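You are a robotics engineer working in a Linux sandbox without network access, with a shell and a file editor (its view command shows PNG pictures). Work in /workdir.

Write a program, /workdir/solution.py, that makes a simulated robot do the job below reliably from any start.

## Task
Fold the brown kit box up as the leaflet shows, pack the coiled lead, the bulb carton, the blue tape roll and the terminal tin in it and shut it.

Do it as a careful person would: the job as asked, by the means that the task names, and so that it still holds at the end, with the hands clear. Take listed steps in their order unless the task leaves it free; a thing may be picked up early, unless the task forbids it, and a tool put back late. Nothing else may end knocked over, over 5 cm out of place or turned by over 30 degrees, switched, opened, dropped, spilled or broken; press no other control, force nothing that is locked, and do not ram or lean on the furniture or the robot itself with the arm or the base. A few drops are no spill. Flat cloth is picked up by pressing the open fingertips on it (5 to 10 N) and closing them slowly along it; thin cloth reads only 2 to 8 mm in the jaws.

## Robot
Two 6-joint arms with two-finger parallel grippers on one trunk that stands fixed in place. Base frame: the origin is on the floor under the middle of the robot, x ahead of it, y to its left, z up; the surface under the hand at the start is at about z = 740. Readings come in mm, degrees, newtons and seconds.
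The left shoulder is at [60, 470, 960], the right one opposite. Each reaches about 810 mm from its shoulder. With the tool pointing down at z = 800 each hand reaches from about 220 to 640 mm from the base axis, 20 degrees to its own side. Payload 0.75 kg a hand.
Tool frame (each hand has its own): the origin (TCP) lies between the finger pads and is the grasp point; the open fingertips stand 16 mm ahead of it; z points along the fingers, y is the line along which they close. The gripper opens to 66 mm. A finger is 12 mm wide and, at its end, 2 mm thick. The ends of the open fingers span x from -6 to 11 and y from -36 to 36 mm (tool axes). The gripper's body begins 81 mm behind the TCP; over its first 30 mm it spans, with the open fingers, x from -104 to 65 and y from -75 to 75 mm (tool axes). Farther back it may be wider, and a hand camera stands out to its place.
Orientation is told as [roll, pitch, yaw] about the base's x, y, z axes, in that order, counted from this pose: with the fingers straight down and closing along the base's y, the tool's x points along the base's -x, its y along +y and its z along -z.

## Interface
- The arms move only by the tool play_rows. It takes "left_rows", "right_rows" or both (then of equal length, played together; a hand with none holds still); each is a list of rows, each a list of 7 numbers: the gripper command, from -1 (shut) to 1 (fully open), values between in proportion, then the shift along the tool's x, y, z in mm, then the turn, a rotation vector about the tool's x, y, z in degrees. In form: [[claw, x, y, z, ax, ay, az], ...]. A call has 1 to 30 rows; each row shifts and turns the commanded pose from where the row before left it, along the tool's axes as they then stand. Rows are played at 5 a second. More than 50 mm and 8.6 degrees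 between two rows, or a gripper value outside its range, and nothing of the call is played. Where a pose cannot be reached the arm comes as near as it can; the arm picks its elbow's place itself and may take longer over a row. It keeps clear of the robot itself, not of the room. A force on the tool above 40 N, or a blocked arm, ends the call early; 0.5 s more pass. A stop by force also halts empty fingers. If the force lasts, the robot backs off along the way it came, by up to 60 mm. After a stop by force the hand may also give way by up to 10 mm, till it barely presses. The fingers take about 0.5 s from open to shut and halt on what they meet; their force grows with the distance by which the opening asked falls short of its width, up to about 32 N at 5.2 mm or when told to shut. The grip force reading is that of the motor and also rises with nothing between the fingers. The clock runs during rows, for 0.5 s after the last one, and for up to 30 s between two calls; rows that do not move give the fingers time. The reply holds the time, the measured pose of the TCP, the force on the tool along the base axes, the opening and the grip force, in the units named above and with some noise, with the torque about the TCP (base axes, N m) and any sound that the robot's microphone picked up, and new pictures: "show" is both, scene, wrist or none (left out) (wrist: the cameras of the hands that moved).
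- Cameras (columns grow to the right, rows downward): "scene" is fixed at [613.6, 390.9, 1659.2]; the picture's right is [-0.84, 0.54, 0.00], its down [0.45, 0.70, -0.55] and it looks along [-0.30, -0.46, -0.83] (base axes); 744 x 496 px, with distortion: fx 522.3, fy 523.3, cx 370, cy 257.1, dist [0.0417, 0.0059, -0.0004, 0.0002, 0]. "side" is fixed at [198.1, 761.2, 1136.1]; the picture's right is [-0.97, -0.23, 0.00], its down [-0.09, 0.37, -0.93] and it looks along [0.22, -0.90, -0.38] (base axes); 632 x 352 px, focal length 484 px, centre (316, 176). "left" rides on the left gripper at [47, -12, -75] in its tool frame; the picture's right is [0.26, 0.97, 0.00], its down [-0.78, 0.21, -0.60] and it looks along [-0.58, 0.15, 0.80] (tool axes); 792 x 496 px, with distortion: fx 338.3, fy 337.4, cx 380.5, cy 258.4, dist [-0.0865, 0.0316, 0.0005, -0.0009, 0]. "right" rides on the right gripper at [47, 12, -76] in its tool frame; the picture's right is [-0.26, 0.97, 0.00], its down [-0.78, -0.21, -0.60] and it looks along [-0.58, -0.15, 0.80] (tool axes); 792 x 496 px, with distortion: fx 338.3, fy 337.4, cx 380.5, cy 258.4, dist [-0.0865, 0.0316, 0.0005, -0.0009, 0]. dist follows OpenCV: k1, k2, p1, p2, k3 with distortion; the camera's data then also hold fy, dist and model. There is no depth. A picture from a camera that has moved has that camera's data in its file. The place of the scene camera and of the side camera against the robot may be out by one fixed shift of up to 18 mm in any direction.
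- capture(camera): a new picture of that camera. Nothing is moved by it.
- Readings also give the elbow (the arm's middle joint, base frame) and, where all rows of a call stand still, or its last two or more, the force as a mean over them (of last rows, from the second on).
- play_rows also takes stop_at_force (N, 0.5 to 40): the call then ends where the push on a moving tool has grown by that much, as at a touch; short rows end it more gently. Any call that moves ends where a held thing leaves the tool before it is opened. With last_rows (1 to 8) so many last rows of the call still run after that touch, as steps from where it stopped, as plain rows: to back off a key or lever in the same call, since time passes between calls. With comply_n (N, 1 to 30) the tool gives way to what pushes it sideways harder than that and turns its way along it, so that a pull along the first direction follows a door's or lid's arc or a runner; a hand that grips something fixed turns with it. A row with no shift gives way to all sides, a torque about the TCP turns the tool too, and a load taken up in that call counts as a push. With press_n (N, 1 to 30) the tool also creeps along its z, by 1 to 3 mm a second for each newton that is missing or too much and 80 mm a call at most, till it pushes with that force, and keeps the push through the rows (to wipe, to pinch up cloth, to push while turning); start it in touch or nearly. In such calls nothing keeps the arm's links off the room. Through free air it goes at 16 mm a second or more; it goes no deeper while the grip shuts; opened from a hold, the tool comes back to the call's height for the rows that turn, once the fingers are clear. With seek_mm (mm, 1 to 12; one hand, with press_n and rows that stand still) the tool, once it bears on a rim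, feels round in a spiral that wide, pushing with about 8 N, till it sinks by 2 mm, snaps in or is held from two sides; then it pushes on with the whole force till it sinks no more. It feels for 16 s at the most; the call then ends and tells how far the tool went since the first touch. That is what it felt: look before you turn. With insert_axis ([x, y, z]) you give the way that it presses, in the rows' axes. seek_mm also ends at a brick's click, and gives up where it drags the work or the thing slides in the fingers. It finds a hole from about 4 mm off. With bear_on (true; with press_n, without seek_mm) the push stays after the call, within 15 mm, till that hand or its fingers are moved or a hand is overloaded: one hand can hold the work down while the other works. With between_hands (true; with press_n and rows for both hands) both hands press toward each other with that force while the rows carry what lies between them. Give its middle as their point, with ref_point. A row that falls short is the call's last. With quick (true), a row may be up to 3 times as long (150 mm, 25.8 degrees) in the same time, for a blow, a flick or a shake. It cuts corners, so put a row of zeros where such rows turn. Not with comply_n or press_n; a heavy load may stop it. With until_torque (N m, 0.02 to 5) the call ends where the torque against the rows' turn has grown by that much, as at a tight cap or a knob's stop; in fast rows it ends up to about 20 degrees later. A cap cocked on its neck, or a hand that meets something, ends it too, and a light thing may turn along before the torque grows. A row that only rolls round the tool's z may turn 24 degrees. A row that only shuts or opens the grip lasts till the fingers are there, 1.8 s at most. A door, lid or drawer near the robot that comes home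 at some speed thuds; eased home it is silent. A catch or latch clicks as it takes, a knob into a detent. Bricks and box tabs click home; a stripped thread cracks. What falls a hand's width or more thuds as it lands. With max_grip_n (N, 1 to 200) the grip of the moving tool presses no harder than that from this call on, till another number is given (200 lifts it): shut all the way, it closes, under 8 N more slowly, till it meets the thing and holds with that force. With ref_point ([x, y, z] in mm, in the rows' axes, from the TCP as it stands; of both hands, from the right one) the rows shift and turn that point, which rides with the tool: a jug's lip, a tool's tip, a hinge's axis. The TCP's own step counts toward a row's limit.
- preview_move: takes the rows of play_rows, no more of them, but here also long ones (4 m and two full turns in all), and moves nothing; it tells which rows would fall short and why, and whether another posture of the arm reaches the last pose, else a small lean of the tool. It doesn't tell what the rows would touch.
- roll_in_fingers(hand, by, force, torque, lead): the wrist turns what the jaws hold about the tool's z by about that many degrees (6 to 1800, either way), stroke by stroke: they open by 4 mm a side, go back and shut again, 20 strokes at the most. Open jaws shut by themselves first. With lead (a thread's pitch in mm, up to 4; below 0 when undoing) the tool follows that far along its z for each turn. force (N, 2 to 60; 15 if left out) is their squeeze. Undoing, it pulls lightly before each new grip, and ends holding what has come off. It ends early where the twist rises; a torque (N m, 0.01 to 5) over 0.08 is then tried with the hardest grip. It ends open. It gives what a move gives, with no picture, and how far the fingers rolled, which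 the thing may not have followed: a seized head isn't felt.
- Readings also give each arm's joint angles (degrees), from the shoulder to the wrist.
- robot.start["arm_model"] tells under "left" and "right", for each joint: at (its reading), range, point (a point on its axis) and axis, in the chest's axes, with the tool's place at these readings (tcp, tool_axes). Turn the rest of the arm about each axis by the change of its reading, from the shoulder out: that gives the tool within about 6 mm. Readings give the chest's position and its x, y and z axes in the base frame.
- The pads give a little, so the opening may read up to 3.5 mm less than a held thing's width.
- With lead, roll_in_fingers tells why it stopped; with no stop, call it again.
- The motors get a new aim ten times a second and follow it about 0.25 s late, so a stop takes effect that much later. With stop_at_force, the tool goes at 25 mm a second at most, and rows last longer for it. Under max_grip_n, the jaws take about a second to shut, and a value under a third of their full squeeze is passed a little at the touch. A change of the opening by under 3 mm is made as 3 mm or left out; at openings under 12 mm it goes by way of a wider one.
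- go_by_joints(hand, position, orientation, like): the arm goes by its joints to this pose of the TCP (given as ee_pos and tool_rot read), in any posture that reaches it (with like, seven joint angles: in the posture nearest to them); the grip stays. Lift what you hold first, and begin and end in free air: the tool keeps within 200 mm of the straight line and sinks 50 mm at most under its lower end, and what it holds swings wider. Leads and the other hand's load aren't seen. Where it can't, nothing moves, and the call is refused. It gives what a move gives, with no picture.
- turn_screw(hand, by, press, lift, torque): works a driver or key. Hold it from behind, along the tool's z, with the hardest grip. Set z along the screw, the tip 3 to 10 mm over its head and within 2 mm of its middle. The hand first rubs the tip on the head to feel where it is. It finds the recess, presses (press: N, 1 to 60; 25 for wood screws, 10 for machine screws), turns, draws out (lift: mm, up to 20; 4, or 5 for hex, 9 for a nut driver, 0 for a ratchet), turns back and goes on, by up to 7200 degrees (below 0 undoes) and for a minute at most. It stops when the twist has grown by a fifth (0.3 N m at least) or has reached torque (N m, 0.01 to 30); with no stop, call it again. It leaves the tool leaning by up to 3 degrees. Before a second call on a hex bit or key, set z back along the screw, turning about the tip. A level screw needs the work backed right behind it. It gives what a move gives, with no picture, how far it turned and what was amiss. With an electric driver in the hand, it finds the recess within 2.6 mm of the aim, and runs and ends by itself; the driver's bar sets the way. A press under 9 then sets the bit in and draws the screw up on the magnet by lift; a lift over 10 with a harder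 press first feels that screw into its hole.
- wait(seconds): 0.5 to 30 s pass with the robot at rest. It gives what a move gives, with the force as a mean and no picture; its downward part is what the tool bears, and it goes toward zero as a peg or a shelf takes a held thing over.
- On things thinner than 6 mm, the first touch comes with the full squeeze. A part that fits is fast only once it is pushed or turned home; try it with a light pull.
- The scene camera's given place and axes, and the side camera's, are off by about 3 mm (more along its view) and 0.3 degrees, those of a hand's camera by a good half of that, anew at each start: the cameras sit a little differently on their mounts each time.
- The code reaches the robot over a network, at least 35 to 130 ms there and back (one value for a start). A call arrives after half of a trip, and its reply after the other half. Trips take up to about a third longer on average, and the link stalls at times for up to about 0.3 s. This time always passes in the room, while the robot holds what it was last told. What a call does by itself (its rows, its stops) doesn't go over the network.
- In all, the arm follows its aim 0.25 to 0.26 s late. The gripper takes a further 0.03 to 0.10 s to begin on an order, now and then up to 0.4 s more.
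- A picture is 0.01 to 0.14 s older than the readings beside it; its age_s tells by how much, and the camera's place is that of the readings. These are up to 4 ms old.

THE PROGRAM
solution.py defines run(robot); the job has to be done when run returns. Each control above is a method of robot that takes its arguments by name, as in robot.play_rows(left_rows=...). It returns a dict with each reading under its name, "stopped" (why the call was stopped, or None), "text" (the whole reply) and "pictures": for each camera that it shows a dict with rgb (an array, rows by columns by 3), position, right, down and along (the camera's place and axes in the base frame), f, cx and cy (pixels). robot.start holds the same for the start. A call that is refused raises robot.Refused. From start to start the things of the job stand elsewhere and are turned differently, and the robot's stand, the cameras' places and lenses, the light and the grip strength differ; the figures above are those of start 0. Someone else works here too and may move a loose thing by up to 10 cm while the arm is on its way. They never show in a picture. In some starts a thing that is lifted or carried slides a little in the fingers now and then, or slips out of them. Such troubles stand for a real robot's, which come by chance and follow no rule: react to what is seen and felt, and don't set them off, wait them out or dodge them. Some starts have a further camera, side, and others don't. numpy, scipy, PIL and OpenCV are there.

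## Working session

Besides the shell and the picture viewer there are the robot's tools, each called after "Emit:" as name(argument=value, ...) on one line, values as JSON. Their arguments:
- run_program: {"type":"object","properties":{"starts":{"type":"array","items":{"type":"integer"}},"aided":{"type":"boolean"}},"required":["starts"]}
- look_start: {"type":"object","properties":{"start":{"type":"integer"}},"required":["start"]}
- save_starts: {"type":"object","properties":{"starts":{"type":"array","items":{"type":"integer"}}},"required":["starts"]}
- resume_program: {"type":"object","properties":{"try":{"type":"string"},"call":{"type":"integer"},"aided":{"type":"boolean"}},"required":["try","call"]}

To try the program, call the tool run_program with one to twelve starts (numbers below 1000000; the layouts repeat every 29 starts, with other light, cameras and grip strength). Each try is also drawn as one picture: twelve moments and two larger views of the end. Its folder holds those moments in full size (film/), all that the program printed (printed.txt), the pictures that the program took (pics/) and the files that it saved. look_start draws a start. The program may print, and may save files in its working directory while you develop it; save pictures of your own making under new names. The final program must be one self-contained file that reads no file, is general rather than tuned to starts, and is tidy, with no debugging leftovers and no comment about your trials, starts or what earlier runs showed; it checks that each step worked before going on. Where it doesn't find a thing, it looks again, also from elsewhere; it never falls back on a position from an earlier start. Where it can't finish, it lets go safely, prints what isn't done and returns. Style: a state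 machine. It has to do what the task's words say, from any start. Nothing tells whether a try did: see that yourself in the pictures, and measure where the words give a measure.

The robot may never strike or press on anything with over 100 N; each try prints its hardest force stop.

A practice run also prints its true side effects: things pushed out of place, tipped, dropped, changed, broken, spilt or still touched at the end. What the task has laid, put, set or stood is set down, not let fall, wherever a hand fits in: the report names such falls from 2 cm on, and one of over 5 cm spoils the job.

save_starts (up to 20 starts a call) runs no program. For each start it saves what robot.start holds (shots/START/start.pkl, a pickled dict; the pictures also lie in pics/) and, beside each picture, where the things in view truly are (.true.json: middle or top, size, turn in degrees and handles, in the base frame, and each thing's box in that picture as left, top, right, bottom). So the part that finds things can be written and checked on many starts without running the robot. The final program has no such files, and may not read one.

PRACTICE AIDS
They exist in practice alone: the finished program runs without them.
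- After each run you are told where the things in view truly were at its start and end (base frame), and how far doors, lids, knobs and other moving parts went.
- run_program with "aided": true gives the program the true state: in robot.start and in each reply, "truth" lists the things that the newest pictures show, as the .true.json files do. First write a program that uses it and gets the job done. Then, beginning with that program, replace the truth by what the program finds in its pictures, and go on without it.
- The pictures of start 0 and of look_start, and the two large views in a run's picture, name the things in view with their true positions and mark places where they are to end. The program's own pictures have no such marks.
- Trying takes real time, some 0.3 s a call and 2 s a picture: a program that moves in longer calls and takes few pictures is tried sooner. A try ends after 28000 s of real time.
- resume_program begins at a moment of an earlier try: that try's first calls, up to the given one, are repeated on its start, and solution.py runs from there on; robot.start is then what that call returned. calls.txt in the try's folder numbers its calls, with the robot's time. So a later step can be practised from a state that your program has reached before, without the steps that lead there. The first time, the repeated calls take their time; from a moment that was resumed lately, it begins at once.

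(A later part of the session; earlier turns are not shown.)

```bash
cd /workdir && sed -n 1,420p src/u_job.py
```

```text
# ---------------------------------------------------------------- the job

F, B = HANDS  # the left hand works at the box's front, the right one at its lid
FAR, NEAR = -1, 1
BODY_X = 212  # at the table's height the fingers keep this far from the robot's middle
CAUGHT = 30  # how far a pinch bends the panel that it takes
# Where the hands pass low beyond the box's ends.
HAND_LANES = np.array([(x, y, TABLE_Z) for y, x0, x1 in ((335, 335, 385), (270, 335, 530), (-410, 400, 450))
                       for x in np.linspace(x0, x1, 5)])
SIDES, WINGS = ([(panel, s) for s in (FAR, NEAR)] for panel in ("side", "wing"))


def place(x, y):
    return pose([x, y, TABLE_Z], rz(180))


def tilted(side, angle, pivot=86):
    """The motion that rolls the box so that this side comes off the table."""
    return pose([-side * pivot, 0, 0], ry(-side * angle)) @ pose([side * pivot, 0, 0])


def check(condition, complaint):
    if not condition:
        raise Trouble(complaint)


class Bench:
    """What is known of the table, the box and the things, and the moves that all steps share."""

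    def __init__(self, robot):
        self.rig = Rig(robot)
        self.arm, self.faults = self.rig.arm, (Trouble, robot.Refused)
        self.box, self.angles, self.edge, self.items, self.spots = None, {}, None, {}, None
        self.handle = None  # the front hand's pose in the box's frame while it holds the box
        self.load = None  # the hand that carries a thing, the thing's name, and the hand's pose for setting it down
        self.views = []  # the first pictures, kept till the table is surveyed
        self.unsure = ()  # the creases that the present step is working
        self.middle = 0  # the place along the box that the back hand looks at
        self.attempt = 0

    # ------------------------------------------------------------ moves

    def way_to(self, hand, T, height):
        start = raised(self.arm[hand].aim, height)
        return [start] + swing(hand, start, raised(T, height)) + [T]

    def go(self, hand, T, gap, height=110):
        """Up, across and down to T."""
        way = self.way_to(hand, T, height)
        self.rig.move({hand: way}, gaps={hand: [self.arm[hand].gap] + [gap] * (len(way) - 1)})

    def shift(self, hand, *v, speed=25.0):
        self.rig.move({hand: shifted(self.arm[hand].aim, *v)}, speed)

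    def lookout(self, hand, height=200):
        """A pose on the hand's own side from which it sees the box."""
        s = SIGN[hand]
        x, y, _ = apply(self.box, [30, self.middle if hand == B else 0, 0])
        return within_reach(hand, aimed([x, y - s * (height - 45), TABLE_Z + height], 78 * s, 90))

    def park(self, hand):
        self.go(hand, aimed([330, -400 * SIGN[hand], TABLE_Z + 240], 0, 90), OPEN)

    def hold(self, hand, point, heading, dip=60, roll=0, force=10, above=15):
        """Presses on a point of the box with two fingertips."""
        T = self.box @ aimed([*point, CARD][:3], heading, dip, roll)
        self.go(hand, shifted(T, 0, 0, above), 0)
        self.rig.settle(hand, within=1.5)
        self.rig.move({hand: T}, 6)
        self.rig.bear(hand, force)

    def let_up(self, hand):
        self.rig.bear(hand, 0)
        self.shift(hand, 0, 0, 20, speed=8)

    def pinch(self, hand, least=0.6, most=3.5):
        check(least < self.rig.grip(hand, 0, 4) < most, "a pinch missed the card")

    def let_go(self, hand, gap=OPEN, back=45):
        self.rig.grip(hand, gap)
        self.handle = None if hand == F else self.handle
        self.rig.move({hand: self.arm[hand].aim @ pose([0, 0, -back])}, 12)

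    def release_all(self):
        """Sets down what is carried and takes both hands off the work."""
        load, self.load, self.handle = self.load, None, None
        if load:
            hand, name, T = load
            self.rig.wait(1)
            if self.arm[hand].width > 20:
                self.go(hand, shifted(T, 0, 0, 8), 0, 73)
                self.rig.move({hand: T}, 3)
            self.items[name] = pose([*self.arm[hand].at[:2, 3], TABLE_Z], self.items[name][:3, :3])
        for hand in (B, F):
            arm = self.arm[hand]
            if arm.push.any():
                self.rig.bear(hand, 0)
            arm.trim[:] = 0
            self.rig.grip(hand, min(OPEN, arm.width + 14), max_grip_n=200)
            if arm.aim[2, 3] < TABLE_Z + 170:
                back = arm.aim @ pose([0, 0, -70])
                self.rig.move({hand: back if inverse(hand, back)[1] > 1 else shifted(arm.aim, 0, 0, 45)}, 10)

    def recover(self):
        self.release_all()
        if self.edge is not None:
            self.look(*self.unsure)

    # ------------------------------------------------------------ looking

    def views_from(self, poses):
        for hand, T in poses:
            self.go(hand, T, OPEN)
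            if self.arm[hand].width < OPEN - 3:
                self.rig.grip(hand, OPEN)
            yield self.rig.picture(hand)

    def look(self, *unsure, hands=HANDS):
        """Finds the box and its creases anew with the free hands, searching for the unsure creases' angles."""
        hands = hands if self.handle is None else [B]
        for height, shift, twist in ((200, 0, 0), (280, 130, 30), (330, 200, 60)):
            views = list(self.views_from([(h, self.lookout(h, height)) for h in hands]))
            box, angles = search_box(views, self.box, self.angles, shift + 26, twist + 6), dict(self.angles)
            for _ in range(2):
                for name in unsure:
                    angles = search_angles(views, box, angles, name)
                box, angles, agreeing = track_box(views, box, angles)
            if agreeing > 75 and disagreement(views, box, angles) < 0.06:
                self.box = box
                self.angles.update({name: angles[name] for name in (*unsure, *(LID_STATES[0] if "lid" in unsure else ()))})
                if self.handle is not None:
                    self.handle = inv(box) @ self.arm[F].aim
                return
        raise Trouble("the box isn't to be seen")

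    def scan_poses(self, hand, wide):
        places = [(320, 250), (320, 450)] + wide * [(470, 560), (520, 350), (520, 170), (330, 60)]
        return [(hand, within_reach(hand, aimed([x, -y * SIGN[hand], TABLE_Z + 260], 0, 97))) for x, y in places]

    def hunt(self, name):
        """Searches the whole table for a thing."""
        for hand in HANDS:
            self.park(OTHER[hand])
            for view in self.views_from(self.scan_poses(hand, True)):
                item = best_sighting([view], ITEMS[name])
                if item is not None:
                    self.items[name] = item
                    return
        raise Trouble(f"the {name} isn't to be seen")

    # ------------------------------------------------------------ moving things

    def hand_for(self, name):
        return F if self.items[name][1, 3] > 0 else B

    def carry_item(self, name, destinations, height):
        """Takes a thing to the first of the hand poses that destinations gives for a grasp, and sets it down there."""
        kind, hand, planned = ITEMS[name], self.hand_for(name), None
        rim = apply(self.box, placed(RIM, self.angles))
        obstacles = np.vstack([rim[rim[:, 2] > TABLE_Z + 5]]
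                              + [apply(T, item_corners(ITEMS[other])) for other, T in self.items.items() if other != name])
        for _ in range(5):
            item = self.items[name]
            if planned is None or norm((item - planned)[:2, 3]) > 12 or abs(wrap(yaw_of(item) - yaw_of(planned))) > 20:
                plan = next(((T, width, goal) for T, width, cost in item_grasps(self.arm[hand], item, kind)
                             if not in_the_way(T, min(OPEN, width + 32), obstacles)
                             for goal in destinations(hand, item, T, cost)
                             if self.arm[hand].reaches(goal, raised(goal, height + 7), spare=4)), None)
                check(plan, f"the {name} can't be reached")
                planned, (grasp, width, goal) = item, plan
                grasp = inv(item) @ grasp
            self.go(hand, item @ grasp @ pose([0, 0, -50]), OPEN, 95)
            self.rig.settle(hand, within=2)
            seen = best_sighting([self.rig.picture(hand)], kind, item)
            if seen is None:
                self.shift(hand, 0, 0, 130)
                seen = best_sighting([self.rig.picture(hand)], kind)
            if seen is None:
                self.hunt(name)
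                raise Trouble(f"the {name} has been moved")
            twist = 0 if kind.length == kind.width else wrap(2 * (yaw_of(seen) - yaw_of(item))) / 2
            self.items[name] = pose(seen[:3, 3], rz(yaw_of(item) + twist))
            if norm((seen - item)[:2, 3]) < 6 and abs(twist) < 8:
                break
        grasp = self.items[name] @ grasp
        self.rig.move({hand: grasp @ pose([0, 0, -kind.band[1] - 2])}, 10, gaps={hand: min(OPEN, width + 32)})
        self.rig.settle(hand, within=1)
        self.rig.move({hand: grasp}, 5)
        if self.arm[hand].miss[2] > 3:
            self.rig.settle(hand, within=3, tries=2)
        check(self.arm[hand].miss[2] < 6, f"the hand came down on the {name}")
        check(width - 6 < self.rig.grip(hand, 0, 8, max_grip_n=14) < 63, f"the hand missed the {name}")
        self.load = hand, name, grasp
        self.go(hand, raised(goal, height + 7), 0, height + 7)
        self.load = hand, name, goal
        self.rig.settle(hand, within=2)
        self.rig.move({hand: shifted(goal, 0, 0, 7)}, 10)
        self.rig.settle(hand, within=1.5, tries=2)
        self.rig.move({hand: goal}, 3)
        check(self.arm[hand].width > width - 8, f"the {name} slipped")
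        self.load, self.items[name] = None, goal @ inv(grasp) @ self.items[name]
        self.rig.grip(hand, min(OPEN, self.arm[hand].width + 8), max_grip_n=200)
        self.rig.move({hand: raised(goal @ pose([0, 0, -65]), 70)}, 10)
        self.rig.grip(hand, OPEN)
        seen = best_sighting([self.rig.picture(hand)], kind, self.items[name])
        check(seen is not None, f"the {name} isn't where it was set down")
        self.items[name] = seen

    def set_aside(self, name, keep_free):
        """Moves a thing to the nearest bare spot that is clear of these points and easy to reach."""
        def destinations(hand, item, grasp, _):
            others = np.array([T[:3, 3] for other, T in self.items.items() if other != name])
            spots = self.spots[(distance_to(self.spots, keep_free) > 68) & (distance_to(self.spots, others) > 88)
                               & (abs(norm((self.spots - shoulder(hand))[:, :2], axis=1) - 420) < 130)]
            for spot in sorted(spots, key=lambda p: norm(p - item[:3, 3])):
                yield pose(spot, rz(heading_from(hand, spot) - heading_from(hand, item[:3, 3]))) @ pose(-item[:3, 3]) @ grasp
        self.carry_item(name, destinations, 40)

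    def handy(self, name):
        grasps = item_grasps(self.arm[self.hand_for(name)], self.items[name], ITEMS[name])
        return next(grasps, (0, 0, np.inf))[2] <= 10

    # ------------------------------------------------------------ moving the box

    def at_edge(self, distance, y):
        return self.edge @ pose([distance, y, 0], rz(180))

    def drag(self, goal):
        """Slides the flat blank with both hands pressed on it."""
        boxes = [blend(self.box, goal, s) for s in np.linspace(0, 1, 5)]
        ways = {h: [pointing(h, apply(box, [0, 10 + 160 * SIGN[h], CARD])) for box in boxes] for h in HANDS}
        for h in HANDS:
            self.go(h, shifted(ways[h][0], 0, 0, 12), 0)
        self.rig.settle(*HANDS, within=2)
        self.rig.move({h: ways[h][0] for h in HANDS}, 4)
        travel = {h: norm((way[-1] - way[0])[:3, 3]) + 1 for h, way in ways.items()}
        for h in HANDS:  # the hand that is the pivot mustn't hold the other one back
            self.rig.bear(h, 2.5 + 6.5 * travel[h] / max(travel.values()))
        self.rig.move({h: ways[h][1:] for h in HANDS}, 7, 2)
        for h in HANDS:
            self.rig.bear(h, 0)
        self.rig.move({h: shifted(self.arm[h].aim, 0, 0, 30) for h in HANDS}, 8)
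        self.box = goal

    def take_box(self):
        """Pinches the box at its front, by the finished wall or else by the raised inner wall."""
        if self.angles.get("front", 0) > 80:
            handle = aimed([0, -82.85, 20], 90, 90, -90)
            self.go(F, self.box @ shifted(handle, 0, 0, 45), 28)
            self.rig.settle(F, within=2)
            self.rig.move({F: self.box @ handle}, 10)
            self.rig.settle(F)
            self.pinch(F, 5, 10)
        else:
            handle = folded("inner", {"top": 48}) @ aimed(panel_point("inner", 0, 25, CARD / 2), 85, 0, -90)
            self.go(F, self.box @ shifted(handle, 0, -32, 0), 58)
            self.rig.settle(F, within=2)
            self.rig.move({F: self.box @ handle}, 8)
            self.rig.settle(F, within=2)
            self.pinch(F)
            self.angles["top"] = 48
        self.handle = handle

    def carry_box(self, goal):
        if self.handle is None:
            self.take_box()
        for _ in range(3):
            self.rig.move({F: goal @ self.handle}, 8, 2)
            self.box = goal
            self.look()
            if norm((self.box - goal)[:2, 3]) < 7 and abs(wrap(yaw_of(self.box) - yaw_of(goal))) < 3:
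                return
        raise Trouble("the box doesn't follow the hand")

    def leave_box(self, goal, *unsure):
        """Sees to it that the box stands about there with the hands off it."""
        if norm((self.box - goal)[:2, 3]) > 25 or abs(wrap(yaw_of(self.box) - yaw_of(goal))) > 6:
            self.carry_box(goal)
        if self.handle is not None:
            self.let_go(F, 36, 60)
            self.look(*unsure)

    # ------------------------------------------------------------ working creases

    def catch(self, hand, name, grasp, box, gap, reach, drop):
        """Pinches a flat panel of the tilted box, coming in from beside it."""
        T = box @ folded(name, {name: CAUGHT}) @ grasp
        inside = shifted(T, 0, 0, -drop)
        self.go(hand, shifted(inside, *(box[:3, :2] @ PANELS[name][2] * reach)), gap, 130)
        self.rig.settle(hand, within=2)
        self.rig.move({hand: [inside, T]}, 6)
        self.rig.settle(hand, within=2)
        for _ in range(3):
            excess = self.rig.grip(hand, 0, 4) - CARD
            if excess < 1.5:
                break
            self.rig.grip(hand, 16)  # the fingers reach across the crease
            step = self.box[:3, :2] @ PANELS[name][2] * 1.5 * min(excess, 4)
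            self.box = shifted(self.box, *step)
            self.shift(hand, *step)
            self.rig.settle(hand)
        self.pinch(hand)

    def crank(self, hand, name, grasp, *angles):
        """Rolls the pinched panel about its crease, against the table."""
        way = [a for start, end in zip(angles, angles[1:]) for a in np.linspace(start, end, 6)]
        self.rig.move({hand: [self.box @ folded(name, {name: a}) @ grasp for a in way]}, 8)

    def overfold(self, hand, name, along, heading, goal):
        """Presses a raised panel far beyond upright, so that it springs back to upright."""
        def way(start, end):
            return [raised(self.box @ behind(name, a, depth_of(name) - 11, along, aimed([0, 0, 0], heading, 55)[:3, :3]), 9)
                    for a in np.linspace(start, end, 2 + int(abs(end - start) / 8))]
        forth, back = way(min(self.angles[name], 75) - 14, goal), way(goal, 75)
        self.go(hand, shifted(forth[0], *(self.box[:3, :2] @ PANELS[name][2] * 14)), OPEN)
        self.rig.settle(hand, within=2.5, tries=3)
        self.rig.move({hand: forth}, 8)
        for _ in range(8):
            if pressed_angle(name, inv(self.box) @ self.arm[hand].at) > goal - 4:
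                break
            self.rig.settle(hand, tries=1)
        self.rig.wait(10)
        self.arm[hand].trim[:] = 0
        self.rig.move({hand: back + [raised(back[-1], 90)]}, 10)
        self.angles[name] = 90
        self.angles.update({ear: -24 for ear, (parent, *_) in PANELS.items() if parent == name})  # the table has bent them back


class Job(Bench):
    """The steps. Each checks its work and raises Trouble if it has to be done again."""

    def find_blank(self):
        shift = 40 * self.attempt
        poses = [(h, aimed([380, -(290 - shift) * SIGN[h], TABLE_Z + 350 - shift], 80 * SIGN[h], 90)) for h in HANDS]
        self.views = list(self.views_from(poses))
        found = [search_box([v], pose([430, 0, TABLE_Z]), {}, 260, 180) for v in self.views]
        agreeing = [len(lock_on(v, box)[0]) for v, box in zip(self.views, found)]
        check(max(agreeing) > 70, "the flat box isn't to be seen")
        self.box = found[int(np.argmax(agreeing))]
        if self.box[0, 0] > 0 and not isinstance(self.rig.robot, Mirror):
            self.rig.mirror()
            return "find the flat box"

    def calibrate_arms(self):
        views = list(self.views)
        for hand in HANDS:
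            self.park(OTHER[hand])
            views += self.views_from((hand, T) for T in survey_poses(hand, apply(self.box, [0, 40 + 30 * self.attempt, 0])))
        errors, self.box, agreeing = calibrate(views, self.box)
        check(agreeing >= 4, "the pictures of the flat box don't agree")
        for hand, arm in self.arm.items():
            arm.base, arm.offset, arm.mount = errors[hand]
        for view in views:
            view.pose = view.camera(*errors[view.hand])
        self.views = views

    def survey_table(self):
        for hand in (B, F):
            self.views += self.views_from(self.scan_poses(hand, self.attempt > 0))
        edge = find_table_edge(self.views)
        check(edge is not None, "the table's edge isn't to be seen")
        for name, kind in ITEMS.items():
            self.items[name] = best_sighting(self.views, kind)
            check(self.items[name] is not None, f"the {name} isn't to be seen")
        spots = bare_spots(self.views)
        self.edge, self.spots, self.views = edge, spots[(spots[:, 0] > edge[0, 3] + 60) & (spots[:, 0] < 610)], []

    def make_room(self):
        """Sets aside what lies where the box will be moved, and what is hard to reach."""
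        stations = [self.at_edge(72, 0), self.at_edge(86, -20), place(460, 15)]
        blank = placed(np.vstack([RIM, FACES]), {})
        swept = np.vstack([apply(blend(a, b, s), blank) for a, b in zip([self.box] + stations, stations)
                           for s in (0, 0.3, 0.7, 1)] + [HAND_LANES])
        for name in sorted(ITEMS, key=lambda name: -abs(self.items[name][1, 3])):
            if distance_to(self.items[name][None, :3, 3], swept)[0] < 55 or not self.handy(name):
                self.park(OTHER[self.hand_for(name)])
                self.set_aside(name, swept)

    def lay_over_edge(self):
        goal = self.at_edge(72, 0)
        for _ in range(7):
            self.look()
            off = inv(goal) @ self.box
            if abs(off[0, 3]) < 7 and abs(off[1, 3]) < 15 and abs(yaw_of(off)) < 2.5:
                return
            self.drag(blend(self.box, goal, min(1.2, 40 / (abs(yaw_of(off)) + 1))))
        raise Trouble("the flat box doesn't follow the hands")

    def crease_front(self):
        """Seesaws the blank on the table's edge, pinches the lifted front end and bends it at the wall's top."""
        if self.attempt:
            self.lay_over_edge()
        pivot = (inv(self.edge) @ self.box)[0, 3]
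        press = self.box @ aimed([pivot + 34, 50, 8], -45, 60, 90)
        back = max(0, BODY_X + 2 * self.attempt - self.arm[B].reading_at(press)[0, 3])
        press, lever = shifted(press, back, 0, 0), 34 - back
        self.go(B, press, 0)
        self.rig.settle(B)
        self.shift(B, 0, 0, -4 - 0.36 * lever - 2 * self.attempt, speed=2)
        self.rig.settle(B, tries=2)
        check(self.arm[B].miss[2] < 3, "the blank doesn't tip")
        grasp = aimed(panel_point("top", -25, 1, CARD / 2), 85, 0, -90)
        self.catch(F, "top", grasp, self.box @ tilted(FAR, 18, pivot), 54, 62, 0)
        self.rig.move({F: self.box @ folded("top", {"top": 60}) @ grasp, B: shifted(press, 0, 0, 15)}, 4, 3)
        self.go(B, self.lookout(B), OPEN)
        self.crank(F, "top", grasp, 60, 100, 50)
        self.handle, self.angles["top"] = folded("top", {"top": 50}) @ grasp, 50

    def raise_panel(self, name, station, along, heading, peak=100):
        """Tilts the box with the front hand so that the other one can pinch a panel and bend it up."""
        if self.angles.get(name, 0) > 35:
            return
        self.middle, tilt = 0 if name in SIDES else 150, 17 + 3 * self.attempt
        side, self.unsure = FAR if name == "flap" else name[1], [name]
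        self.carry_box(station)
        self.rig.move({F: self.box @ tilted(side, tilt) @ self.handle}, 5, 2)
        grasp = aimed(panel_point(name, along, depth_of(name) - 27, CARD / 2), heading, 0, -90 * side)
        self.catch(B, name, grasp, self.box @ tilted(side, tilt), OPEN, 30, 8)
```

```bash
cd /workdir && sed -n 420,720p src/u_job.py
```

```text
        self.catch(B, name, grasp, self.box @ tilted(side, tilt), OPEN, 30, 8)
        steps = np.linspace(0, 1, 5)[1:]
        boxes = [self.box @ tilted(side, tilt * (1 - s)) for s in steps]
        self.rig.move({F: [box @ self.handle for box in boxes],
                       B: [box @ folded(name, {name: CAUGHT + 35 * s}) @ grasp for box, s in zip(boxes, steps)]}, 5)
        self.crank(B, name, grasp, CAUGHT + 35, peak, 0.7 * peak)
        self.let_go(B)
        self.angles[name] = 0.55 * peak - 8
        self.look()

    def stand_up(self, names, station, worker, along, held):
        """Overfolds two raised panels while the other hand holds the box down."""
        s, self.unsure = SIGN[worker], names
        self.leave_box(station, *names)
        self.hold(OTHER[worker], (0, held), 90 * s, 58)
        for name in names:
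            if self.angles[name] < 84:
                self.overfold(worker, name, along, -90 * s, 152 + 4 * self.attempt)
        self.let_up(OTHER[worker])
        self.look(*names)
        check(min(self.angles[name] for name in names) > 80, "a wall doesn't stay up")

    def flatten_front(self):
        """Presses the inner wall down again, out of the ears' way."""
        way = [self.box @ aimed(apply(folded("top", {"top": a}), [0, -172, 4]), 90, 90 - a / 3) for a in (70, 50, 30, 10, -8)]
        self.go(F, way[0], 0, 90)
        self.rig.move({F: way[1:]}, 6)
        self.rig.bear(F, 4)
        self.rig.wait(4)
        self.let_up(F)
        self.angles["top"] = 17

    def fold_ears(self, hand):
        t, ears = int(SIGN[hand]), [("ear", s, int(SIGN[hand])) for s in (FAR, NEAR)]
        peak, seconds, rest = (140, 5, 81) if hand == F else (150, 25, 88)  # back ears that stand out would wedge the back wall
        self.leave_box(place(385, 0))
        self.hold(OTHER[hand], (0, -50 * t), 90 * t)
        if hand == F and self.angles["top"] > 25:
            self.flatten_front()
        for name in ears:
            if self.angles[name] > 60:
                continue
            grasp = hand_pose([name[1] * 114, t * 122, CARD / 2], [-name[1], 0.1 * t, 0], camera=[0, t, 0])
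            way = [self.box @ folded(name, {PANELS[name][0]: 88, name: a}) @ grasp for a in np.linspace(self.angles[name], peak, 44)]
            way = way[:38] + list(takewhile(self.arm[hand].reaches, way[38:]))
            self.go(hand, way[0], OPEN, 90)
            self.rig.settle(hand, within=2)
            self.pinch(hand)
            self.rig.move({hand: way[1:]})
            self.rig.wait(seconds)
            self.rig.move({hand: way[-2:-12:-1]})
            check(self.arm[hand].width > 0.6, "an ear slipped")
            self.rig.grip(hand, 36)
            self.rig.move({hand: raised(self.arm[hand].aim, 90)})
            self.angles[name] = rest
        self.let_up(OTHER[hand])
        self.look()

    def raise_front(self):
        raised_before = self.angles.get("front", 0) > 25
        if not raised_before:
            self.leave_box(place(385, 0))
        self.hold(B, (0, 26), -95, 66, 180)
        self.unsure = "front", "top", "inner"
        if raised_before:
            return
        self.take_box()
        grasp = inv(folded("inner", {"top": 48})) @ self.handle

        def way(angles):
            return [self.box @ folded("inner", {"front": a, "top": b}) @ grasp for a, b in angles]
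        self.rig.move({F: way((a, 48 - 0.3 * a) for a in range(7, 85, 7))}, 8)
        self.rig.wait(3)
        self.rig.move({F: way((a, 60 - 0.45 * a) for a in range(77, 44, -7))}, 8)
        self.let_go(F)
        self.angles.update(front=42, top=35)

    def roll_in(self):
        """With one finger behind the front wall, the other sweeps the inner wall over and down."""
        def key(front, inner, dip):
            foot, inward = vec(-85.7, CARD / 2), vec(sind(front), cosd(front))
            upper = foot + 55 * vec(-cosd(front), sind(front)) + 42 * vec(sind(inner), cosd(inner)) + 2 * vec(-cosd(inner), sind(inner))
            return *upper, ((upper - foot) @ inward + 1) / cosd(front - dip), dip

        def stroke(*keys):
            way = [self.box @ aimed([-15, y - gap / 2 * sind(dip), z - gap / 2 * cosd(dip)], 90, dip, -90) for y, z, gap, dip in keys]
            self.rig.move({F: way}, 5, 4, {F: [gap for _, _, gap, _ in keys]})
        self.raise_front()
        self.go(F, self.box @ aimed([-15, -168, 44], 90, 40, -90), 14)
        stroke((-160, 50, 14, 40), (-120, 64, 22, 36), key(85, 45, 30))
        self.arm[F].push = -4 * UP
        for keys in ([key(88, 70, 38), key(88, 95, 48)], [key(88, 120, 60)], [key(88, 140, 72)], [key(89, 160, 84)]):
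            stroke(*keys)
        self.rig.move({F: self.box @ aimed([-15, -76, 11], 90, 93, -90)}, 3, 3)
        self.close_wall()
        self.angles.update({"front": 90, "top": 86, "inner": 93, **{name: 90 for name in SIDES}})
        self.angles.update({("ear", s, -1): 90 for s in (FAR, NEAR)})

    def close_wall(self):
        """Pinches the doubled wall and rocks it, which works the inner wall's tabs toward their slots."""
        self.rig.grip(F, 0, 6)
        self.arm[F].push = 0 * UP
        for _ in range(6):
            for dip in (80, 96):
                self.rig.move({F: self.box @ aimed([-15, -86 + self.arm[F].width / 2, 14], 90, dip, -90)}, spin=3)
            if self.arm[F].width < 9:
                break
        check(5 < self.arm[F].width < 9, "the inner wall doesn't close up")
        self.rig.grip(F, 30)
        self.shift(F, 0, 0, 65)

    def wipe_wall(self, x):
        """Strokes down the doubled wall with a light grip, which draws the inner wall down close to the outer one."""
        T = self.box @ aimed([x, -82.5, 26], 90, 90, -90)
        self.go(F, shifted(T, 0, 0, 45), 28)
        self.rig.settle(F, within=2)
        self.rig.move({F: T}, 10)
        self.rig.settle(F)
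        self.rig.grip(F, 0, 10, max_grip_n=8)
        self.rig.bear(F, 22)
        self.rig.bear(F, 0)
        self.rig.grip(F, 28, max_grip_n=200)
        self.shift(F, 0, 0, 50)

    def press_wall(self, x, y, force):
        self.hold(F, (x, y, 55), 90, 90, -90, force, 8)
        self.let_up(F)

    def latch(self):
        """Presses the wall's top till the tabs click into their slots."""
        for x in (-15, -45, 45):
            if self.rig.clicks < 2:
                self.press_wall(x, -81.5, 13 + 2 * self.attempt)
            if self.rig.clicks < 2:
                self.wipe_wall(x)
        if self.arm[B].push.any():
            self.let_up(B)
        self.look()
        check(self.rig.clicks >= 2, "the tabs haven't clicked home")

    def pack(self, name):
        def destinations(_, item, grasp, cost):
            for side in (1, -1) if cost < 25 else ():
                slot = self.box @ pose([*ITEMS[name].slot, CARD], rz(90 + 90 * side - atand(grasp[1, 1], grasp[0, 1])))
                yield slot @ pose(-item[:3, 3]) @ grasp
        self.middle = 60
        self.leave_box(place(378, 0))
        self.park(OTHER[self.hand_for(name)])
        if not self.handy(name):
            self.set_aside(name, apply(self.box, placed(FACES, self.angles)))
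        self.carry_item(name, destinations, 66)
        check((abs((inv(self.box) @ self.items[name])[:2, 3]) < 50).all(), f"the {name} isn't in the box")

    def hold_by_tin(self):
        self.hold(F, (*(inv(self.box) @ self.items["terminal tin"])[:2, 3], 22.5), 90, 60, 180, 12)

    def lift_lid(self):
        """The front hand holds the box down; the other one lifts the lid by its flap, so that the back wall's crease gives."""
        self.middle = 150
        self.leave_box(place(378, 0))
        self.look("flap")
        self.unsure = ["lid"]
        if self.angles.get("back", 0) > 10:
            return
        self.hold_by_tin()
        grasp = aimed(panel_point("flap", 0, 19, CARD / 2), -90, 0, 90)

        def way(angles):
            return [self.box @ folded("flap", {"back": b, "flap": f}) @ grasp for b, f in angles]
        T, = way([(0, self.angles["flap"] + 3)])
        self.go(B, T @ pose([0, 0, -40]), 28)
        self.rig.settle(B, within=2)
        self.rig.move({B: T}, 8)
        self.pinch(B)
        arc = way((back, min(60, 76 - back / 3)) for back in range(4, 69, 4))
        self.rig.move({B: arc}, 9)
        self.rig.wait(5)
        self.rig.move({B: arc[-2:8:-1]}, 9)
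        self.let_go(B)
        self.angles.update(back=16, lid=11)

    def push_lid(self):
        """The back hand gets under the lid and pushes first the back wall up, then the lid over, while the other stays the box."""
        def behind_lid(back, lid, along, dip):
            return self.box @ aimed(apply(folded("lid", {"back": back, "lid": lid}), [0, along, -2]), -90, dip, 90)
        lid = np.clip(self.angles["lid"], 20, 58)
        if self.angles["back"] + self.angles["lid"] > 70:
            self.back_up(F, 25)
        elif not self.arm[F].push.any():
            self.hold_by_tin()
        way = [behind_lid(back, 0, along, dip) for back, along, dip in
               ((11, 275, 30), (20, 265, 18), (27, 245, 12), (36, 235, 12), (45, 215, 12), (50, 190, 18), (30, 168, 32), (13, 150, 42),
                (15, 132, 42), (30, 125, 42), (50, 124, 42), (70, 124, 42), (89, 126, 40))]
        self.go(B, shifted(way[0], *(self.box[:3, 1] * 95)), 0, 200)
        self.rig.settle(B, within=3, tries=2)
        self.rig.move({B: way}, 8)
        self.rig.wait(10)
        self.rig.move({B: [behind_lid(88, lid, along, 30) for along in (145, 190, 245)]}, 10)
        if self.arm[F].push.any():
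            self.let_up(F)
            self.rig.move({F: [self.box @ aimed(p, 90, 60, 180) for p in ([20, -40, 70], [0, -170, 110])]})
        self.rig.move({B: [behind_lid(90, a, 245, 32) for a in np.linspace(lid, 62, 7)]}, 8)
        self.rig.settle(B, within=2)
        self.rig.move({F: self.box @ shifted(inv(self.box) @ self.arm[F].aim, 0, -40, 20)})
        self.angles.update(back=89, lid=62)

    def back_up(self, hand, height):
        """Sets the shut fingertips against the wall on the hand's own side."""
        s = SIGN[hand]
        T = self.box @ aimed([0, 87.5 * s, height], -90 * s, 40, 90 * s)
        self.go(hand, shifted(T, *(self.box[:3, 1] * 15 * s)), 0, 60)
        self.rig.settle(hand, within=2, tries=2)
        self.rig.move({hand: T}, 4)

    def shut(self):
        """The front hand straddles the lid's edge, bends the flap in and lowers it; the other backs the box."""
        def key(slope, flap, lever=25, off=0):
            angles = {"back": 90, "lid": 90 - slope, "flap": flap}
            upper = apply(folded("lid", angles), [0, 282, -1 - off])
            lower = apply(folded("flap", angles), panel_point("flap", 0, lever, -1 - off))
            return self.box @ aimed((upper + lower) / 2, 90, atand(*(upper - lower)[1:]), -90), norm(upper - lower)

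        def stroke(*keys):
            self.rig.move({F: [T for T, _ in keys]}, 4, 4, {F: [gap for _, gap in keys]})
        self.unsure = ["lid"]
        if self.angles["back"] + self.angles["lid"] < 100:
            self.leave_box(place(378, 0), "lid")
        self.push_lid()
        before = self.box
        self.look(hands=[F])
        check(norm((self.box - before)[:2, 3]) < 20, "the box has slid away")
        self.go(F, *key(28, 58, off=10), 150)
        self.rig.settle(F, within=2)
        stroke(key(28, 58), key(28, 70))
        self.rig.move({B: self.arm[B].aim @ pose([0, 0, -130])})
        self.back_up(B, 45)
        stroke(*[key(28, flap) for flap in range(80, 121, 10)])
        self.rig.settle(F, within=2, tries=2)
        stroke(key(23, 120), key(18, 120), key(14.5, 116))
        check(self.arm[F].miss[2] < 8, "the flap doesn't go in")
        stroke(key(12, 110, 19), key(10, 104, 14))
        stroke(*[(self.box @ aimed([0, -62 - 20 * sind(dip), z - 20 * cosd(dip)], 90, dip, -90), 40)
                 for z, dip in ((74, 66), (63, 76), (55, 84))])
        self.rig.wait(12)
        self.let_go(B, 0)
        self.shift(F, 0, 0, 25, speed=8)
        self.press_wall(0, -82.5, 12)
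        self.middle = 60
        self.angles.update(back=88, lid=92, flap=88)
        self.look("lid")
        check(self.angles["lid"] > 80, "the lid doesn't stay shut")


ATTEMPTS = 5
STEPS = {
    "find the flat box": Job.find_blank,
    "calibrate the arms": Job.calibrate_arms,
    "survey the table": Job.survey_table,
    "make room": Job.make_room,
    "lay the blank over the table's edge": Job.lay_over_edge,
    "get hold of the blank": Job.crease_front,
    "raise the far side": lambda job: job.raise_panel(("side", FAR), job.at_edge(86, -20), 30, -45),
    "raise the near side": lambda job: job.raise_panel(("side", NEAR), place(460, 15), 30, -175),
    "stand the sides up": lambda job: job.stand_up(SIDES, place(380, 0), F, -45, 50),
    "fold the front ears in": lambda job: job.fold_ears(F),
    "fold the back ears in": lambda job: job.fold_ears(B),
    "roll the front wall in": Job.roll_in,
    "latch the front wall": Job.latch,
    "raise the far wing": lambda job: job.raise_panel(("wing", FAR), job.at_edge(90, 80), 225, -45),
    "raise the near wing": lambda job: job.raise_panel(("wing", NEAR), place(460, 120), 225, -175),
    "raise the flap": lambda job: job.raise_panel("flap", place(380, 60), -20, -70, 120),
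    "stand the wings up": lambda job: job.stand_up(WINGS, place(380, 60), B, 250, 160),
    **{f"pack the {name}": lambda job, name=name: job.pack(name) for name in ITEMS},
    "lift the lid": Job.lift_lid,
    "shut the box": Job.shut}


def work(job, state):
    """Runs the state machine: a step leads on to the next, names another, or is tried again after a new look."""
    states = list(STEPS) + ["done"]
    while state != "done" and job.attempt < ATTEMPTS:
        try:
            if job.attempt:
                job.recover()
            state, job.attempt, job.unsure = STEPS[state](job) or states[states.index(state) + 1], 0, ()
        except job.faults as trouble:
            print(f"{state}: {trouble}")
            job.attempt += 1
    if state != "done":
        with suppress(*job.faults):
            job.release_all()
        print("Not done:", "; ".join(states[states.index(state):-1]))


def run(robot):
    work(Job(robot), "find the flat box")
```

```bash
cd /workdir && cat src/a_core.py src/b_box.py
```

```text
import math
import re
from collections import namedtuple
from contextlib import suppress
from itertools import takewhile

import cv2
import numpy as np
from scipy.ndimage import map_coordinates
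from scipy.spatial import KDTree
from scipy.spatial.transform import Rotation

# ---------------------------------------------------------------- geometry (mm, degrees)

inv = np.linalg.inv
norm = np.linalg.norm
UP = np.array([0.0, 0.0, 1.0])


def vec(*v):
    return np.array(v, float)


def unit(v):
    return np.asarray(v, float) / norm(v)


def cosd(a):
    return math.cos(math.radians(a))


def sind(a):
    return math.sin(math.radians(a))


def atand(y, x):
    return math.degrees(math.atan2(y, x))


def wrap(a):
    return (a + 180.0) % 360.0 - 180.0


def rx(a):
    return np.array([[1, 0, 0], [0, cosd(a), -sind(a)], [0, sind(a), cosd(a)]])


def ry(a):
    return np.array([[cosd(a), 0, sind(a)], [0, 1, 0], [-sind(a), 0, cosd(a)]])


def rz(a):
    return np.array([[cosd(a), -sind(a), 0], [sind(a), cosd(a), 0], [0, 0, 1]])


def turn(v):
    return cv2.Rodrigues(np.radians(np.asarray(v, float)))[0]


def turn_of(R):
    return Rotation.from_matrix(R).as_rotvec(degrees=True)


def pose(p, R=None):
    T = np.eye(4)
    T[:3, 3] = p
    if R is not None:
        T[:3, :3] = R
    return T


def yaw_of(T):
    return atand(T[1, 0], T[0, 0])


def apply(T, points):
    return np.asarray(points, float) @ T[:3, :3].T + T[:3, 3]


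def shifted(T, *v):
    return pose(vec(*v)) @ T


def blend(A, B, s):
    return pose(A[:3, 3] + s * (B[:3, 3] - A[:3, 3]), A[:3, :3] @ turn(s * turn_of(A[:3, :3].T @ B[:3, :3])))


def distance_to(points, others):
    """For each point the level distance to the nearest of the others."""
    return KDTree(others[:, :2]).query(points[:, :2])[0]


def robust_fit(residuals, x, spread, scale, rounds=5):
    """Gauss-Newton with Cauchy weights; spread is the prior's deviation of each unknown from 0."""
    x = np.array(x, float)
    prior = 1.0 / np.asarray(spread, float) ** 2
    for k in range(rounds):
        r = residuals(x)
        J = np.stack([(residuals(x + d) - r) * 1e3 for d in np.eye(len(x)) * 1e-3], 1)
        w = 1.0 / (1.0 + (r / (scale * max(1, 3 - k))) ** 2)
        H = J.T @ (J * w[:, None]) + np.diag(prior)
        x -= np.linalg.solve(H, J.T @ (w * r) + prior * x)
    return x, residuals(x)


# ---------------------------------------------------------------- the arms

HANDS = ("left", "right")
SIGN = {"left": -1.0, "right": 1.0}
OTHER = {"left": "right", "right": "left"}
JOINT_MIN = vec(-175, -104, 2, -175, -105, -175)
JOINT_MAX = vec(175, 70, 178, 175, 126, 175)
UPPER_ARM, FOREARM, WRIST_TO_TCP = vec(60, 0, 300), 300.0, 199.7
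TIP = pose([4, 0, 16])  # the middle between the finger ends; all hand poses below are of this point
OPEN = 66.0


def shoulder(hand):
    return vec(60, -470 * SIGN[hand], 960)


def forward(hand, q):
    s = SIGN[hand]
    base = rz(s * q[0])
    fore = base @ ry(q[1] + q[2])
    R = fore @ rz(s * q[3]) @ ry(q[4]) @ rz(s * q[5])
    wrist = shoulder(hand) + base @ ry(q[1]) @ UPPER_ARM + fore[:, 2] * FOREARM
    return pose(wrist + R[:, 2] * WRIST_TO_TCP, R) @ TIP


def inverse(hand, T):
    """Joint angles for a hand pose, and their margin to the nearest limit."""
    s, upper, lean = SIGN[hand], norm(UPPER_ARM), atand(UPPER_ARM[0], UPPER_ARM[2])
    d = apply(T, -TIP[:3, 3] - UP * WRIST_TO_TCP) - shoulder(hand)
    yaw, reach = atand(d[1], d[0]), norm(d)
    bend = math.degrees(math.acos(np.clip((reach ** 2 - upper ** 2 - FOREARM ** 2) / (2 * upper * FOREARM), -1, 1)))
    lift = atand(norm(d[:2]), d[2]) - atand(FOREARM * sind(bend), upper + FOREARM * cosd(bend)) - lean
    M = (rz(yaw) @ ry(lift + bend + lean)).T @ T[:3, :3]
    q = vec(s * yaw, lift, bend + lean, s * atand(M[1, 2], M[0, 2]),
            atand(norm(M[:2, 2]), M[2, 2]), s * atand(M[2, 1], -M[2, 0]))
    return q, min((q - JOINT_MIN).min(), (JOINT_MAX - q).min(), (upper + FOREARM - reach) / 2, q[4] - 3)


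def read_pose(reply, hand):
    R = Rotation.from_euler("xyz", reply[hand + "_tool_rot"], degrees=True).as_matrix() @ np.diag([-1.0, 1.0, -1.0])
    return pose(reply[hand + "_ee_pos"], R) @ TIP


class Trouble(Exception):
    """A step didn't go as planned."""


class Slip(Trouble):
    """Something has left the fingers."""


class Arm:
    """One arm: its calibration, its aim, and the command that makes up for the joints' friction."""

    STIFFNESS = vec(1.3, 5.5, 4.0, 0.4, 0.9, 0.3)  # N m a degree

    def __init__(self, hand, reply):
        self.hand = hand
        self.base, self.offset, self.mount = np.eye(4), np.zeros(6), np.eye(4)  # errors of the stand, joints and camera
        self.white = np.zeros(3)  # the table's colour in its camera
        self.trim = np.zeros(6)  # what settling has added to the command
        self.slack = np.zeros(6)  # which way each joint last moved, from -1 to 1
        self.push = np.zeros(3)  # the force that the hand is to exert at its aim, in N
        self.gap = min(OPEN, reply[hand + "_gripper_width"])
        self.note(reply)
        self.restart()

    def note(self, reply):
        self.reading = read_pose(reply, self.hand)
        self.q = inverse(self.hand, self.reading)[0]
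        self.width, self.force = reply[self.hand + "_gripper_width"], norm(reply[self.hand + "_contact_force"])

    def restart(self):
        self.sent, self.q_aim = self.reading, self.q.copy()

    def pose_at(self, q):
        return self.base @ forward(self.hand, q + self.offset)

    def reading_at(self, T):
        return forward(self.hand, inverse(self.hand, inv(self.base) @ T)[0] - self.offset)

    @property
    def at(self):
        return self.pose_at(self.q)

    @property
    def aim(self):
        return self.pose_at(self.q_aim)

    @property
    def miss(self):
        return self.at[:3, 3] - self.aim[:3, 3]

    def reaches(self, *poses, spare=1.5):
        return all(margin > spare and q[4] > 14 for q, margin in (inverse(self.hand, inv(self.base) @ T) for T in poses))

    def joints_for(self, aims):
        solved = [inverse(self.hand, inv(self.base) @ T) for T in aims]
        way = np.array([self.q_aim] + [q - self.offset for q, _ in solved])
        if min(margin for _, margin in solved) < 0.3 or abs(np.diff(way, axis=0)).max() > 90:
            raise Trouble(f"a hand can't get to {np.round(aims[-1][:3, 3])}")
        return way[1:]

    def friction_and_sag(self, q):
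        """In degrees for each joint; at the shoulder both grow with the hand's lever."""
        lever = norm((apply(forward(self.hand, q), [0, 0, -110]) - shoulder(self.hand))[:2]) / 1000
        return vec(0.1, 1.85 * lever, 0.42, 0.2, 0.27, 0.1), vec(0, 1.9 * lever - 0.43, 0.03, 0, 0.1, 0)

    def correct(self):
        """Shifts the command by what each joint is short, taking up its play first."""
        short = np.clip(self.q_aim - self.q, -1.5, 1.5)
        short[abs(short) < vec(0.04, 0.05, 0.06, 0.12, 0.12, 0.3)] = 0
        friction = self.friction_and_sag(self.q_aim)[0]
        step = short + np.sign(short) * friction * (short * self.slack < 0) * abs(self.slack)
        slack = np.clip(self.slack + step / friction, -1, 1)
        self.trim += step - friction * (slack - self.slack)
        self.slack = slack

    def row(self, q, gap):
        self.slack = np.clip(self.slack + (q - self.q_aim) / 0.15, -1, 1)
        self.trim *= math.exp(-abs(q - self.q_aim).max() / 60)
        friction, sag = self.friction_and_sag(q)
        lead = friction * self.slack - sag + self.trim
        if self.push.any():
            levers = np.array([forward(self.hand, q + d)[:3, 3] for d in np.eye(6) * 0.01]) - forward(self.hand, q)[:3, 3]
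            lead += levers @ self.push * 5.73 / self.STIFFNESS
        goal = forward(self.hand, np.clip(q + lead, JOINT_MIN + 0.2, JOINT_MAX - 0.2))
        step = TIP @ inv(self.sent) @ goal @ inv(TIP)
        step = blend(np.eye(4), step, 1 / max(1, norm(step[:3, 3]) / 49, norm(turn_of(step[:3, :3])) / 8.4))
        self.sent, self.q_aim, self.gap = self.sent @ inv(TIP) @ step @ TIP, q, gap
        return [2 * gap / OPEN - 1, *step[:3, 3].tolist(), *turn_of(step[:3, :3]).tolist()]


class Mirror:
    """The robot as seen in a mirror, left and right exchanged."""

    def __init__(self, robot):
        self.robot = robot

    @staticmethod
    def reflect(reply):
        signs = {"_ee_pos": vec(1, -1, 1), "_tool_rot": vec(-1, 1, -1), "_contact_force": vec(1, -1, 1), "_gripper_width": 1.0}
        return {**reply, **{h + key: reply[OTHER[h] + key] * sign for h in HANDS for key, sign in signs.items()}}

    def play_rows(self, **arguments):
        rows = {OTHER[h] + "_rows": (arguments.pop(h + "_rows") * vec(1, 1, -1, 1, -1, 1, -1)).tolist()
                for h in HANDS if h + "_rows" in arguments}
        return self.reflect(self.robot.play_rows(**rows, **arguments))

    def wait(self, seconds):
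        return self.reflect(self.robot.wait(seconds=seconds))

    def capture(self, camera):
        shot = dict(self.robot.capture(camera=OTHER[camera])["pictures"][OTHER[camera]])
        shot.update({key: shot[key] * vec(1, -1, 1) for key in ("position", "down", "along")},
                    right=shot["right"] * vec(-1, 1, -1), rgb=shot["rgb"][:, ::-1], cx=shot["rgb"].shape[1] - 1 - shot["cx"],
                    dist=shot.get("dist", np.zeros(5)) * vec(1, 1, 1, -1, 1))
        return {"pictures": {camera: shot}}


class Rig:
    """Both arms, moved by true hand poses."""

    def __init__(self, robot):
        self.robot, self.clicks = robot, 0
        self.arm = {h: Arm(h, robot.start) for h in HANDS}

    def mirror(self):
        """From here on each arm plays the other one's part."""
        self.robot, flip = Mirror(self.robot), np.diag([1.0, -1.0, 1.0, 1.0])
        for arm in list(self.arm.values()):
            arm.hand, arm.sent, arm.reading = OTHER[arm.hand], flip @ arm.sent @ flip, flip @ arm.reading @ flip
            self.arm[arm.hand] = arm

    def note(self, reply):
        self.clicks += sum(line.count("click") for line in reply["text"].splitlines() if line.startswith("heard"))
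        for arm in self.arm.values():
            arm.note(reply)

    def wait(self, seconds):
        self.note(self.robot.wait(seconds=seconds))

    def send(self, rows, **options):
        reply = self.robot.play_rows(**{h + "_rows": r for h, r in rows.items()}, **options)
        self.note(reply)
        if reply["stopped"] or "out of reach" in reply["text"]:
            for h in HANDS if reply["stopped"] else rows:
                self.arm[h].restart()
            why = reply["stopped"] or "a hand fell short"
            raise (Slip if "left the tool" in why else Trouble)(why)

    def move(self, ways, speed=25.0, spin=6.0, gaps=None):
        """Moves each hand through its poses, in step if they are equally many; speed and spin are per row.
        gaps gives a hand its opening at once or, as a list, at each pose."""
        ways = {h: [self.arm[h].aim] + (w if isinstance(w, list) else [w]) for h, w in ways.items()}
        legs = max(len(w) for w in ways.values()) - 1
        ways = {h: w + w[-1:] * (legs + 1 - len(w)) for h, w in ways.items()}
        counts = [max(1, math.ceil(max(max(norm(w[k + 1][:3, 3] - w[k][:3, 3]) / speed,
                                           norm(turn_of(w[k][:3, :3].T @ w[k + 1][:3, :3])) / spin)
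                                       for w in ways.values()) - 1e-6)) for k in range(legs)]
        steps, plans = [(k, (i + 1) / n) for k, n in enumerate(counts) for i in range(n)], {}
        for h, w in ways.items():
            gap = (gaps or {}).get(h, self.arm[h].gap)
            keys = [self.arm[h].gap] + gap if isinstance(gap, list) else [gap] * (legs + 1)
            plans[h] = list(zip(self.arm[h].joints_for([blend(w[k], w[k + 1], s) for k, s in steps]),
                                [float(keys[k] + s * (keys[k + 1] - keys[k])) for k, s in steps]))
        self.follow(plans)

    def follow(self, plans, slips=3):
        """Plays each hand's joint angles and openings. Card that slides out from between open fingers is no reason to stop."""
        while any(plans.values()):
            try:
                self.send({h: [self.arm[h].row(*step) for step in plan[:30]] for h, plan in plans.items()})
                plans = {h: plan[30:] for h, plan in plans.items()}
            except Slip as slip:
                plans = {h: plan[int(re.search(r"\d+", str(slip))[0]) - 1:] for h, plan in plans.items()}
                if not slips or any(plan[0][1] == 0 for plan in plans.values()):
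                    raise
                idle = {h: [(arm.q_aim, arm.gap)] * max(map(len, plans.values())) for h, arm in self.arm.items()}
                plans, slips = {**idle, **plans}, slips - 1

    def bear(self, hand, force):
        """Has the hand press down with this force where it stands, building it up or easing it gently."""
        arm, rows = self.arm[hand], []
        for arm.push in np.linspace(arm.push, -UP * force, 2 + int(abs(force + arm.push[2]) / 3))[1:]:
            rows.append(arm.row(arm.q_aim, arm.gap))
        self.send({hand: rows})

    def grip(self, hand, gap, rows=3, **options):
        self.arm[hand].gap = gap
        self.send({hand: [[2 * gap / OPEN - 1] + [0.0] * 6] * rows}, **options)
        return self.arm[hand].width

    def settle(self, *hands, within=1.2, tries=6):
        """Corrects the command till the hands stand at their aims or bear on something."""
        for _ in range(tries):
            off = [self.arm[h] for h in hands if norm(self.arm[h].miss) > within and self.arm[h].force < 22]
            if not off:
                break
            for arm in off:
                arm.correct()
            self.send({arm.hand: [arm.row(arm.q_aim, arm.gap)] for arm in off})

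    def picture(self, hand):
        return View(self.robot.capture(camera=hand)["pictures"][hand], self.arm[hand])


# ---------------------------------------------------------------- the box
# Its frame lies under the middle of the base, y toward the lid. Every panel is described as it lies in the flat blank.

TABLE_Z, CARD = 740.0, 1.5


def mirrored(half):
    return half + [(-x, y) for x, y in half[::-1]]


def box_panels():
    """For each panel its parent, a point on its crease, its outward direction and its outline."""
    panels = {
        "base": (None, None, None, mirrored([(86.25, -85.7), (86.25, 85.5)])),
        "front": ("base", (0, -85.7), (0, -1), mirrored([(87, -85.7), (87, -138.3)])),
        "top": ("front", (0, -138.3), (0, -1), mirrored([(84, -138.3), (83.3, -144)])),
        "inner": ("top", (0, -144), (0, -1), mirrored([(83.3, -144), (80.5, -193.3), (64, -193.3), (62, -195.8),
                                                      (32, -195.8), (30, -193.3)])),
        "back": ("base", (0, 85.5), (0, 1), mirrored([(86, 85.5), (86, 138.1)])),
        "lid": ("back", (0, 138.1), (0, 1), mirrored([(82.3, 138.1), (82.3, 300.8)])),
        "flap": ("lid", (0, 300.8), (0, 1), mirrored([(77.2, 300.8), (65.5, 344.5)]))}
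    wing = [(82.3, 144), (92, 146.5), (101, 153), (114.9, 171), (126.4, 193.3), (126.4, 277.3), (82.3, 294.6)]
    ear = [(88.5, 82.6), (136.3, 82.6), (136.3, 122), (126.5, 141.6), (88.5, 141.6)]
    for s in (1, -1):
        panels["side", s] = ("base", (s * 86.25, 0), (s, 0),
                             [(s * 86.25, -82.6), (s * 137.8, -82.6), (s * 137.8, 82.6), (s * 86.25, 82.6)])
        panels["wing", s] = ("lid", (s * 82.3, 0), (s, 0), [(s * x, y) for x, y in wing])
        for t in (1, -1):
            panels["ear", s, t] = (("side", s), (0, t * 82.6), (0, t), [(s * x, t * y) for x, y in ear])
    return panels


PANELS = box_panels()


def folded(name, angles):
    """The motion that takes a panel from the flat blank to its place at these crease angles."""
    parent, point, outward, _ = PANELS[name]
    if parent is None:
        return np.eye(4)
    point = vec(*point, CARD / 2)
    return folded(parent, angles) @ pose(point, turn(np.cross([*outward, 0], UP) * angles.get(name, 0))) @ pose(-point)
```

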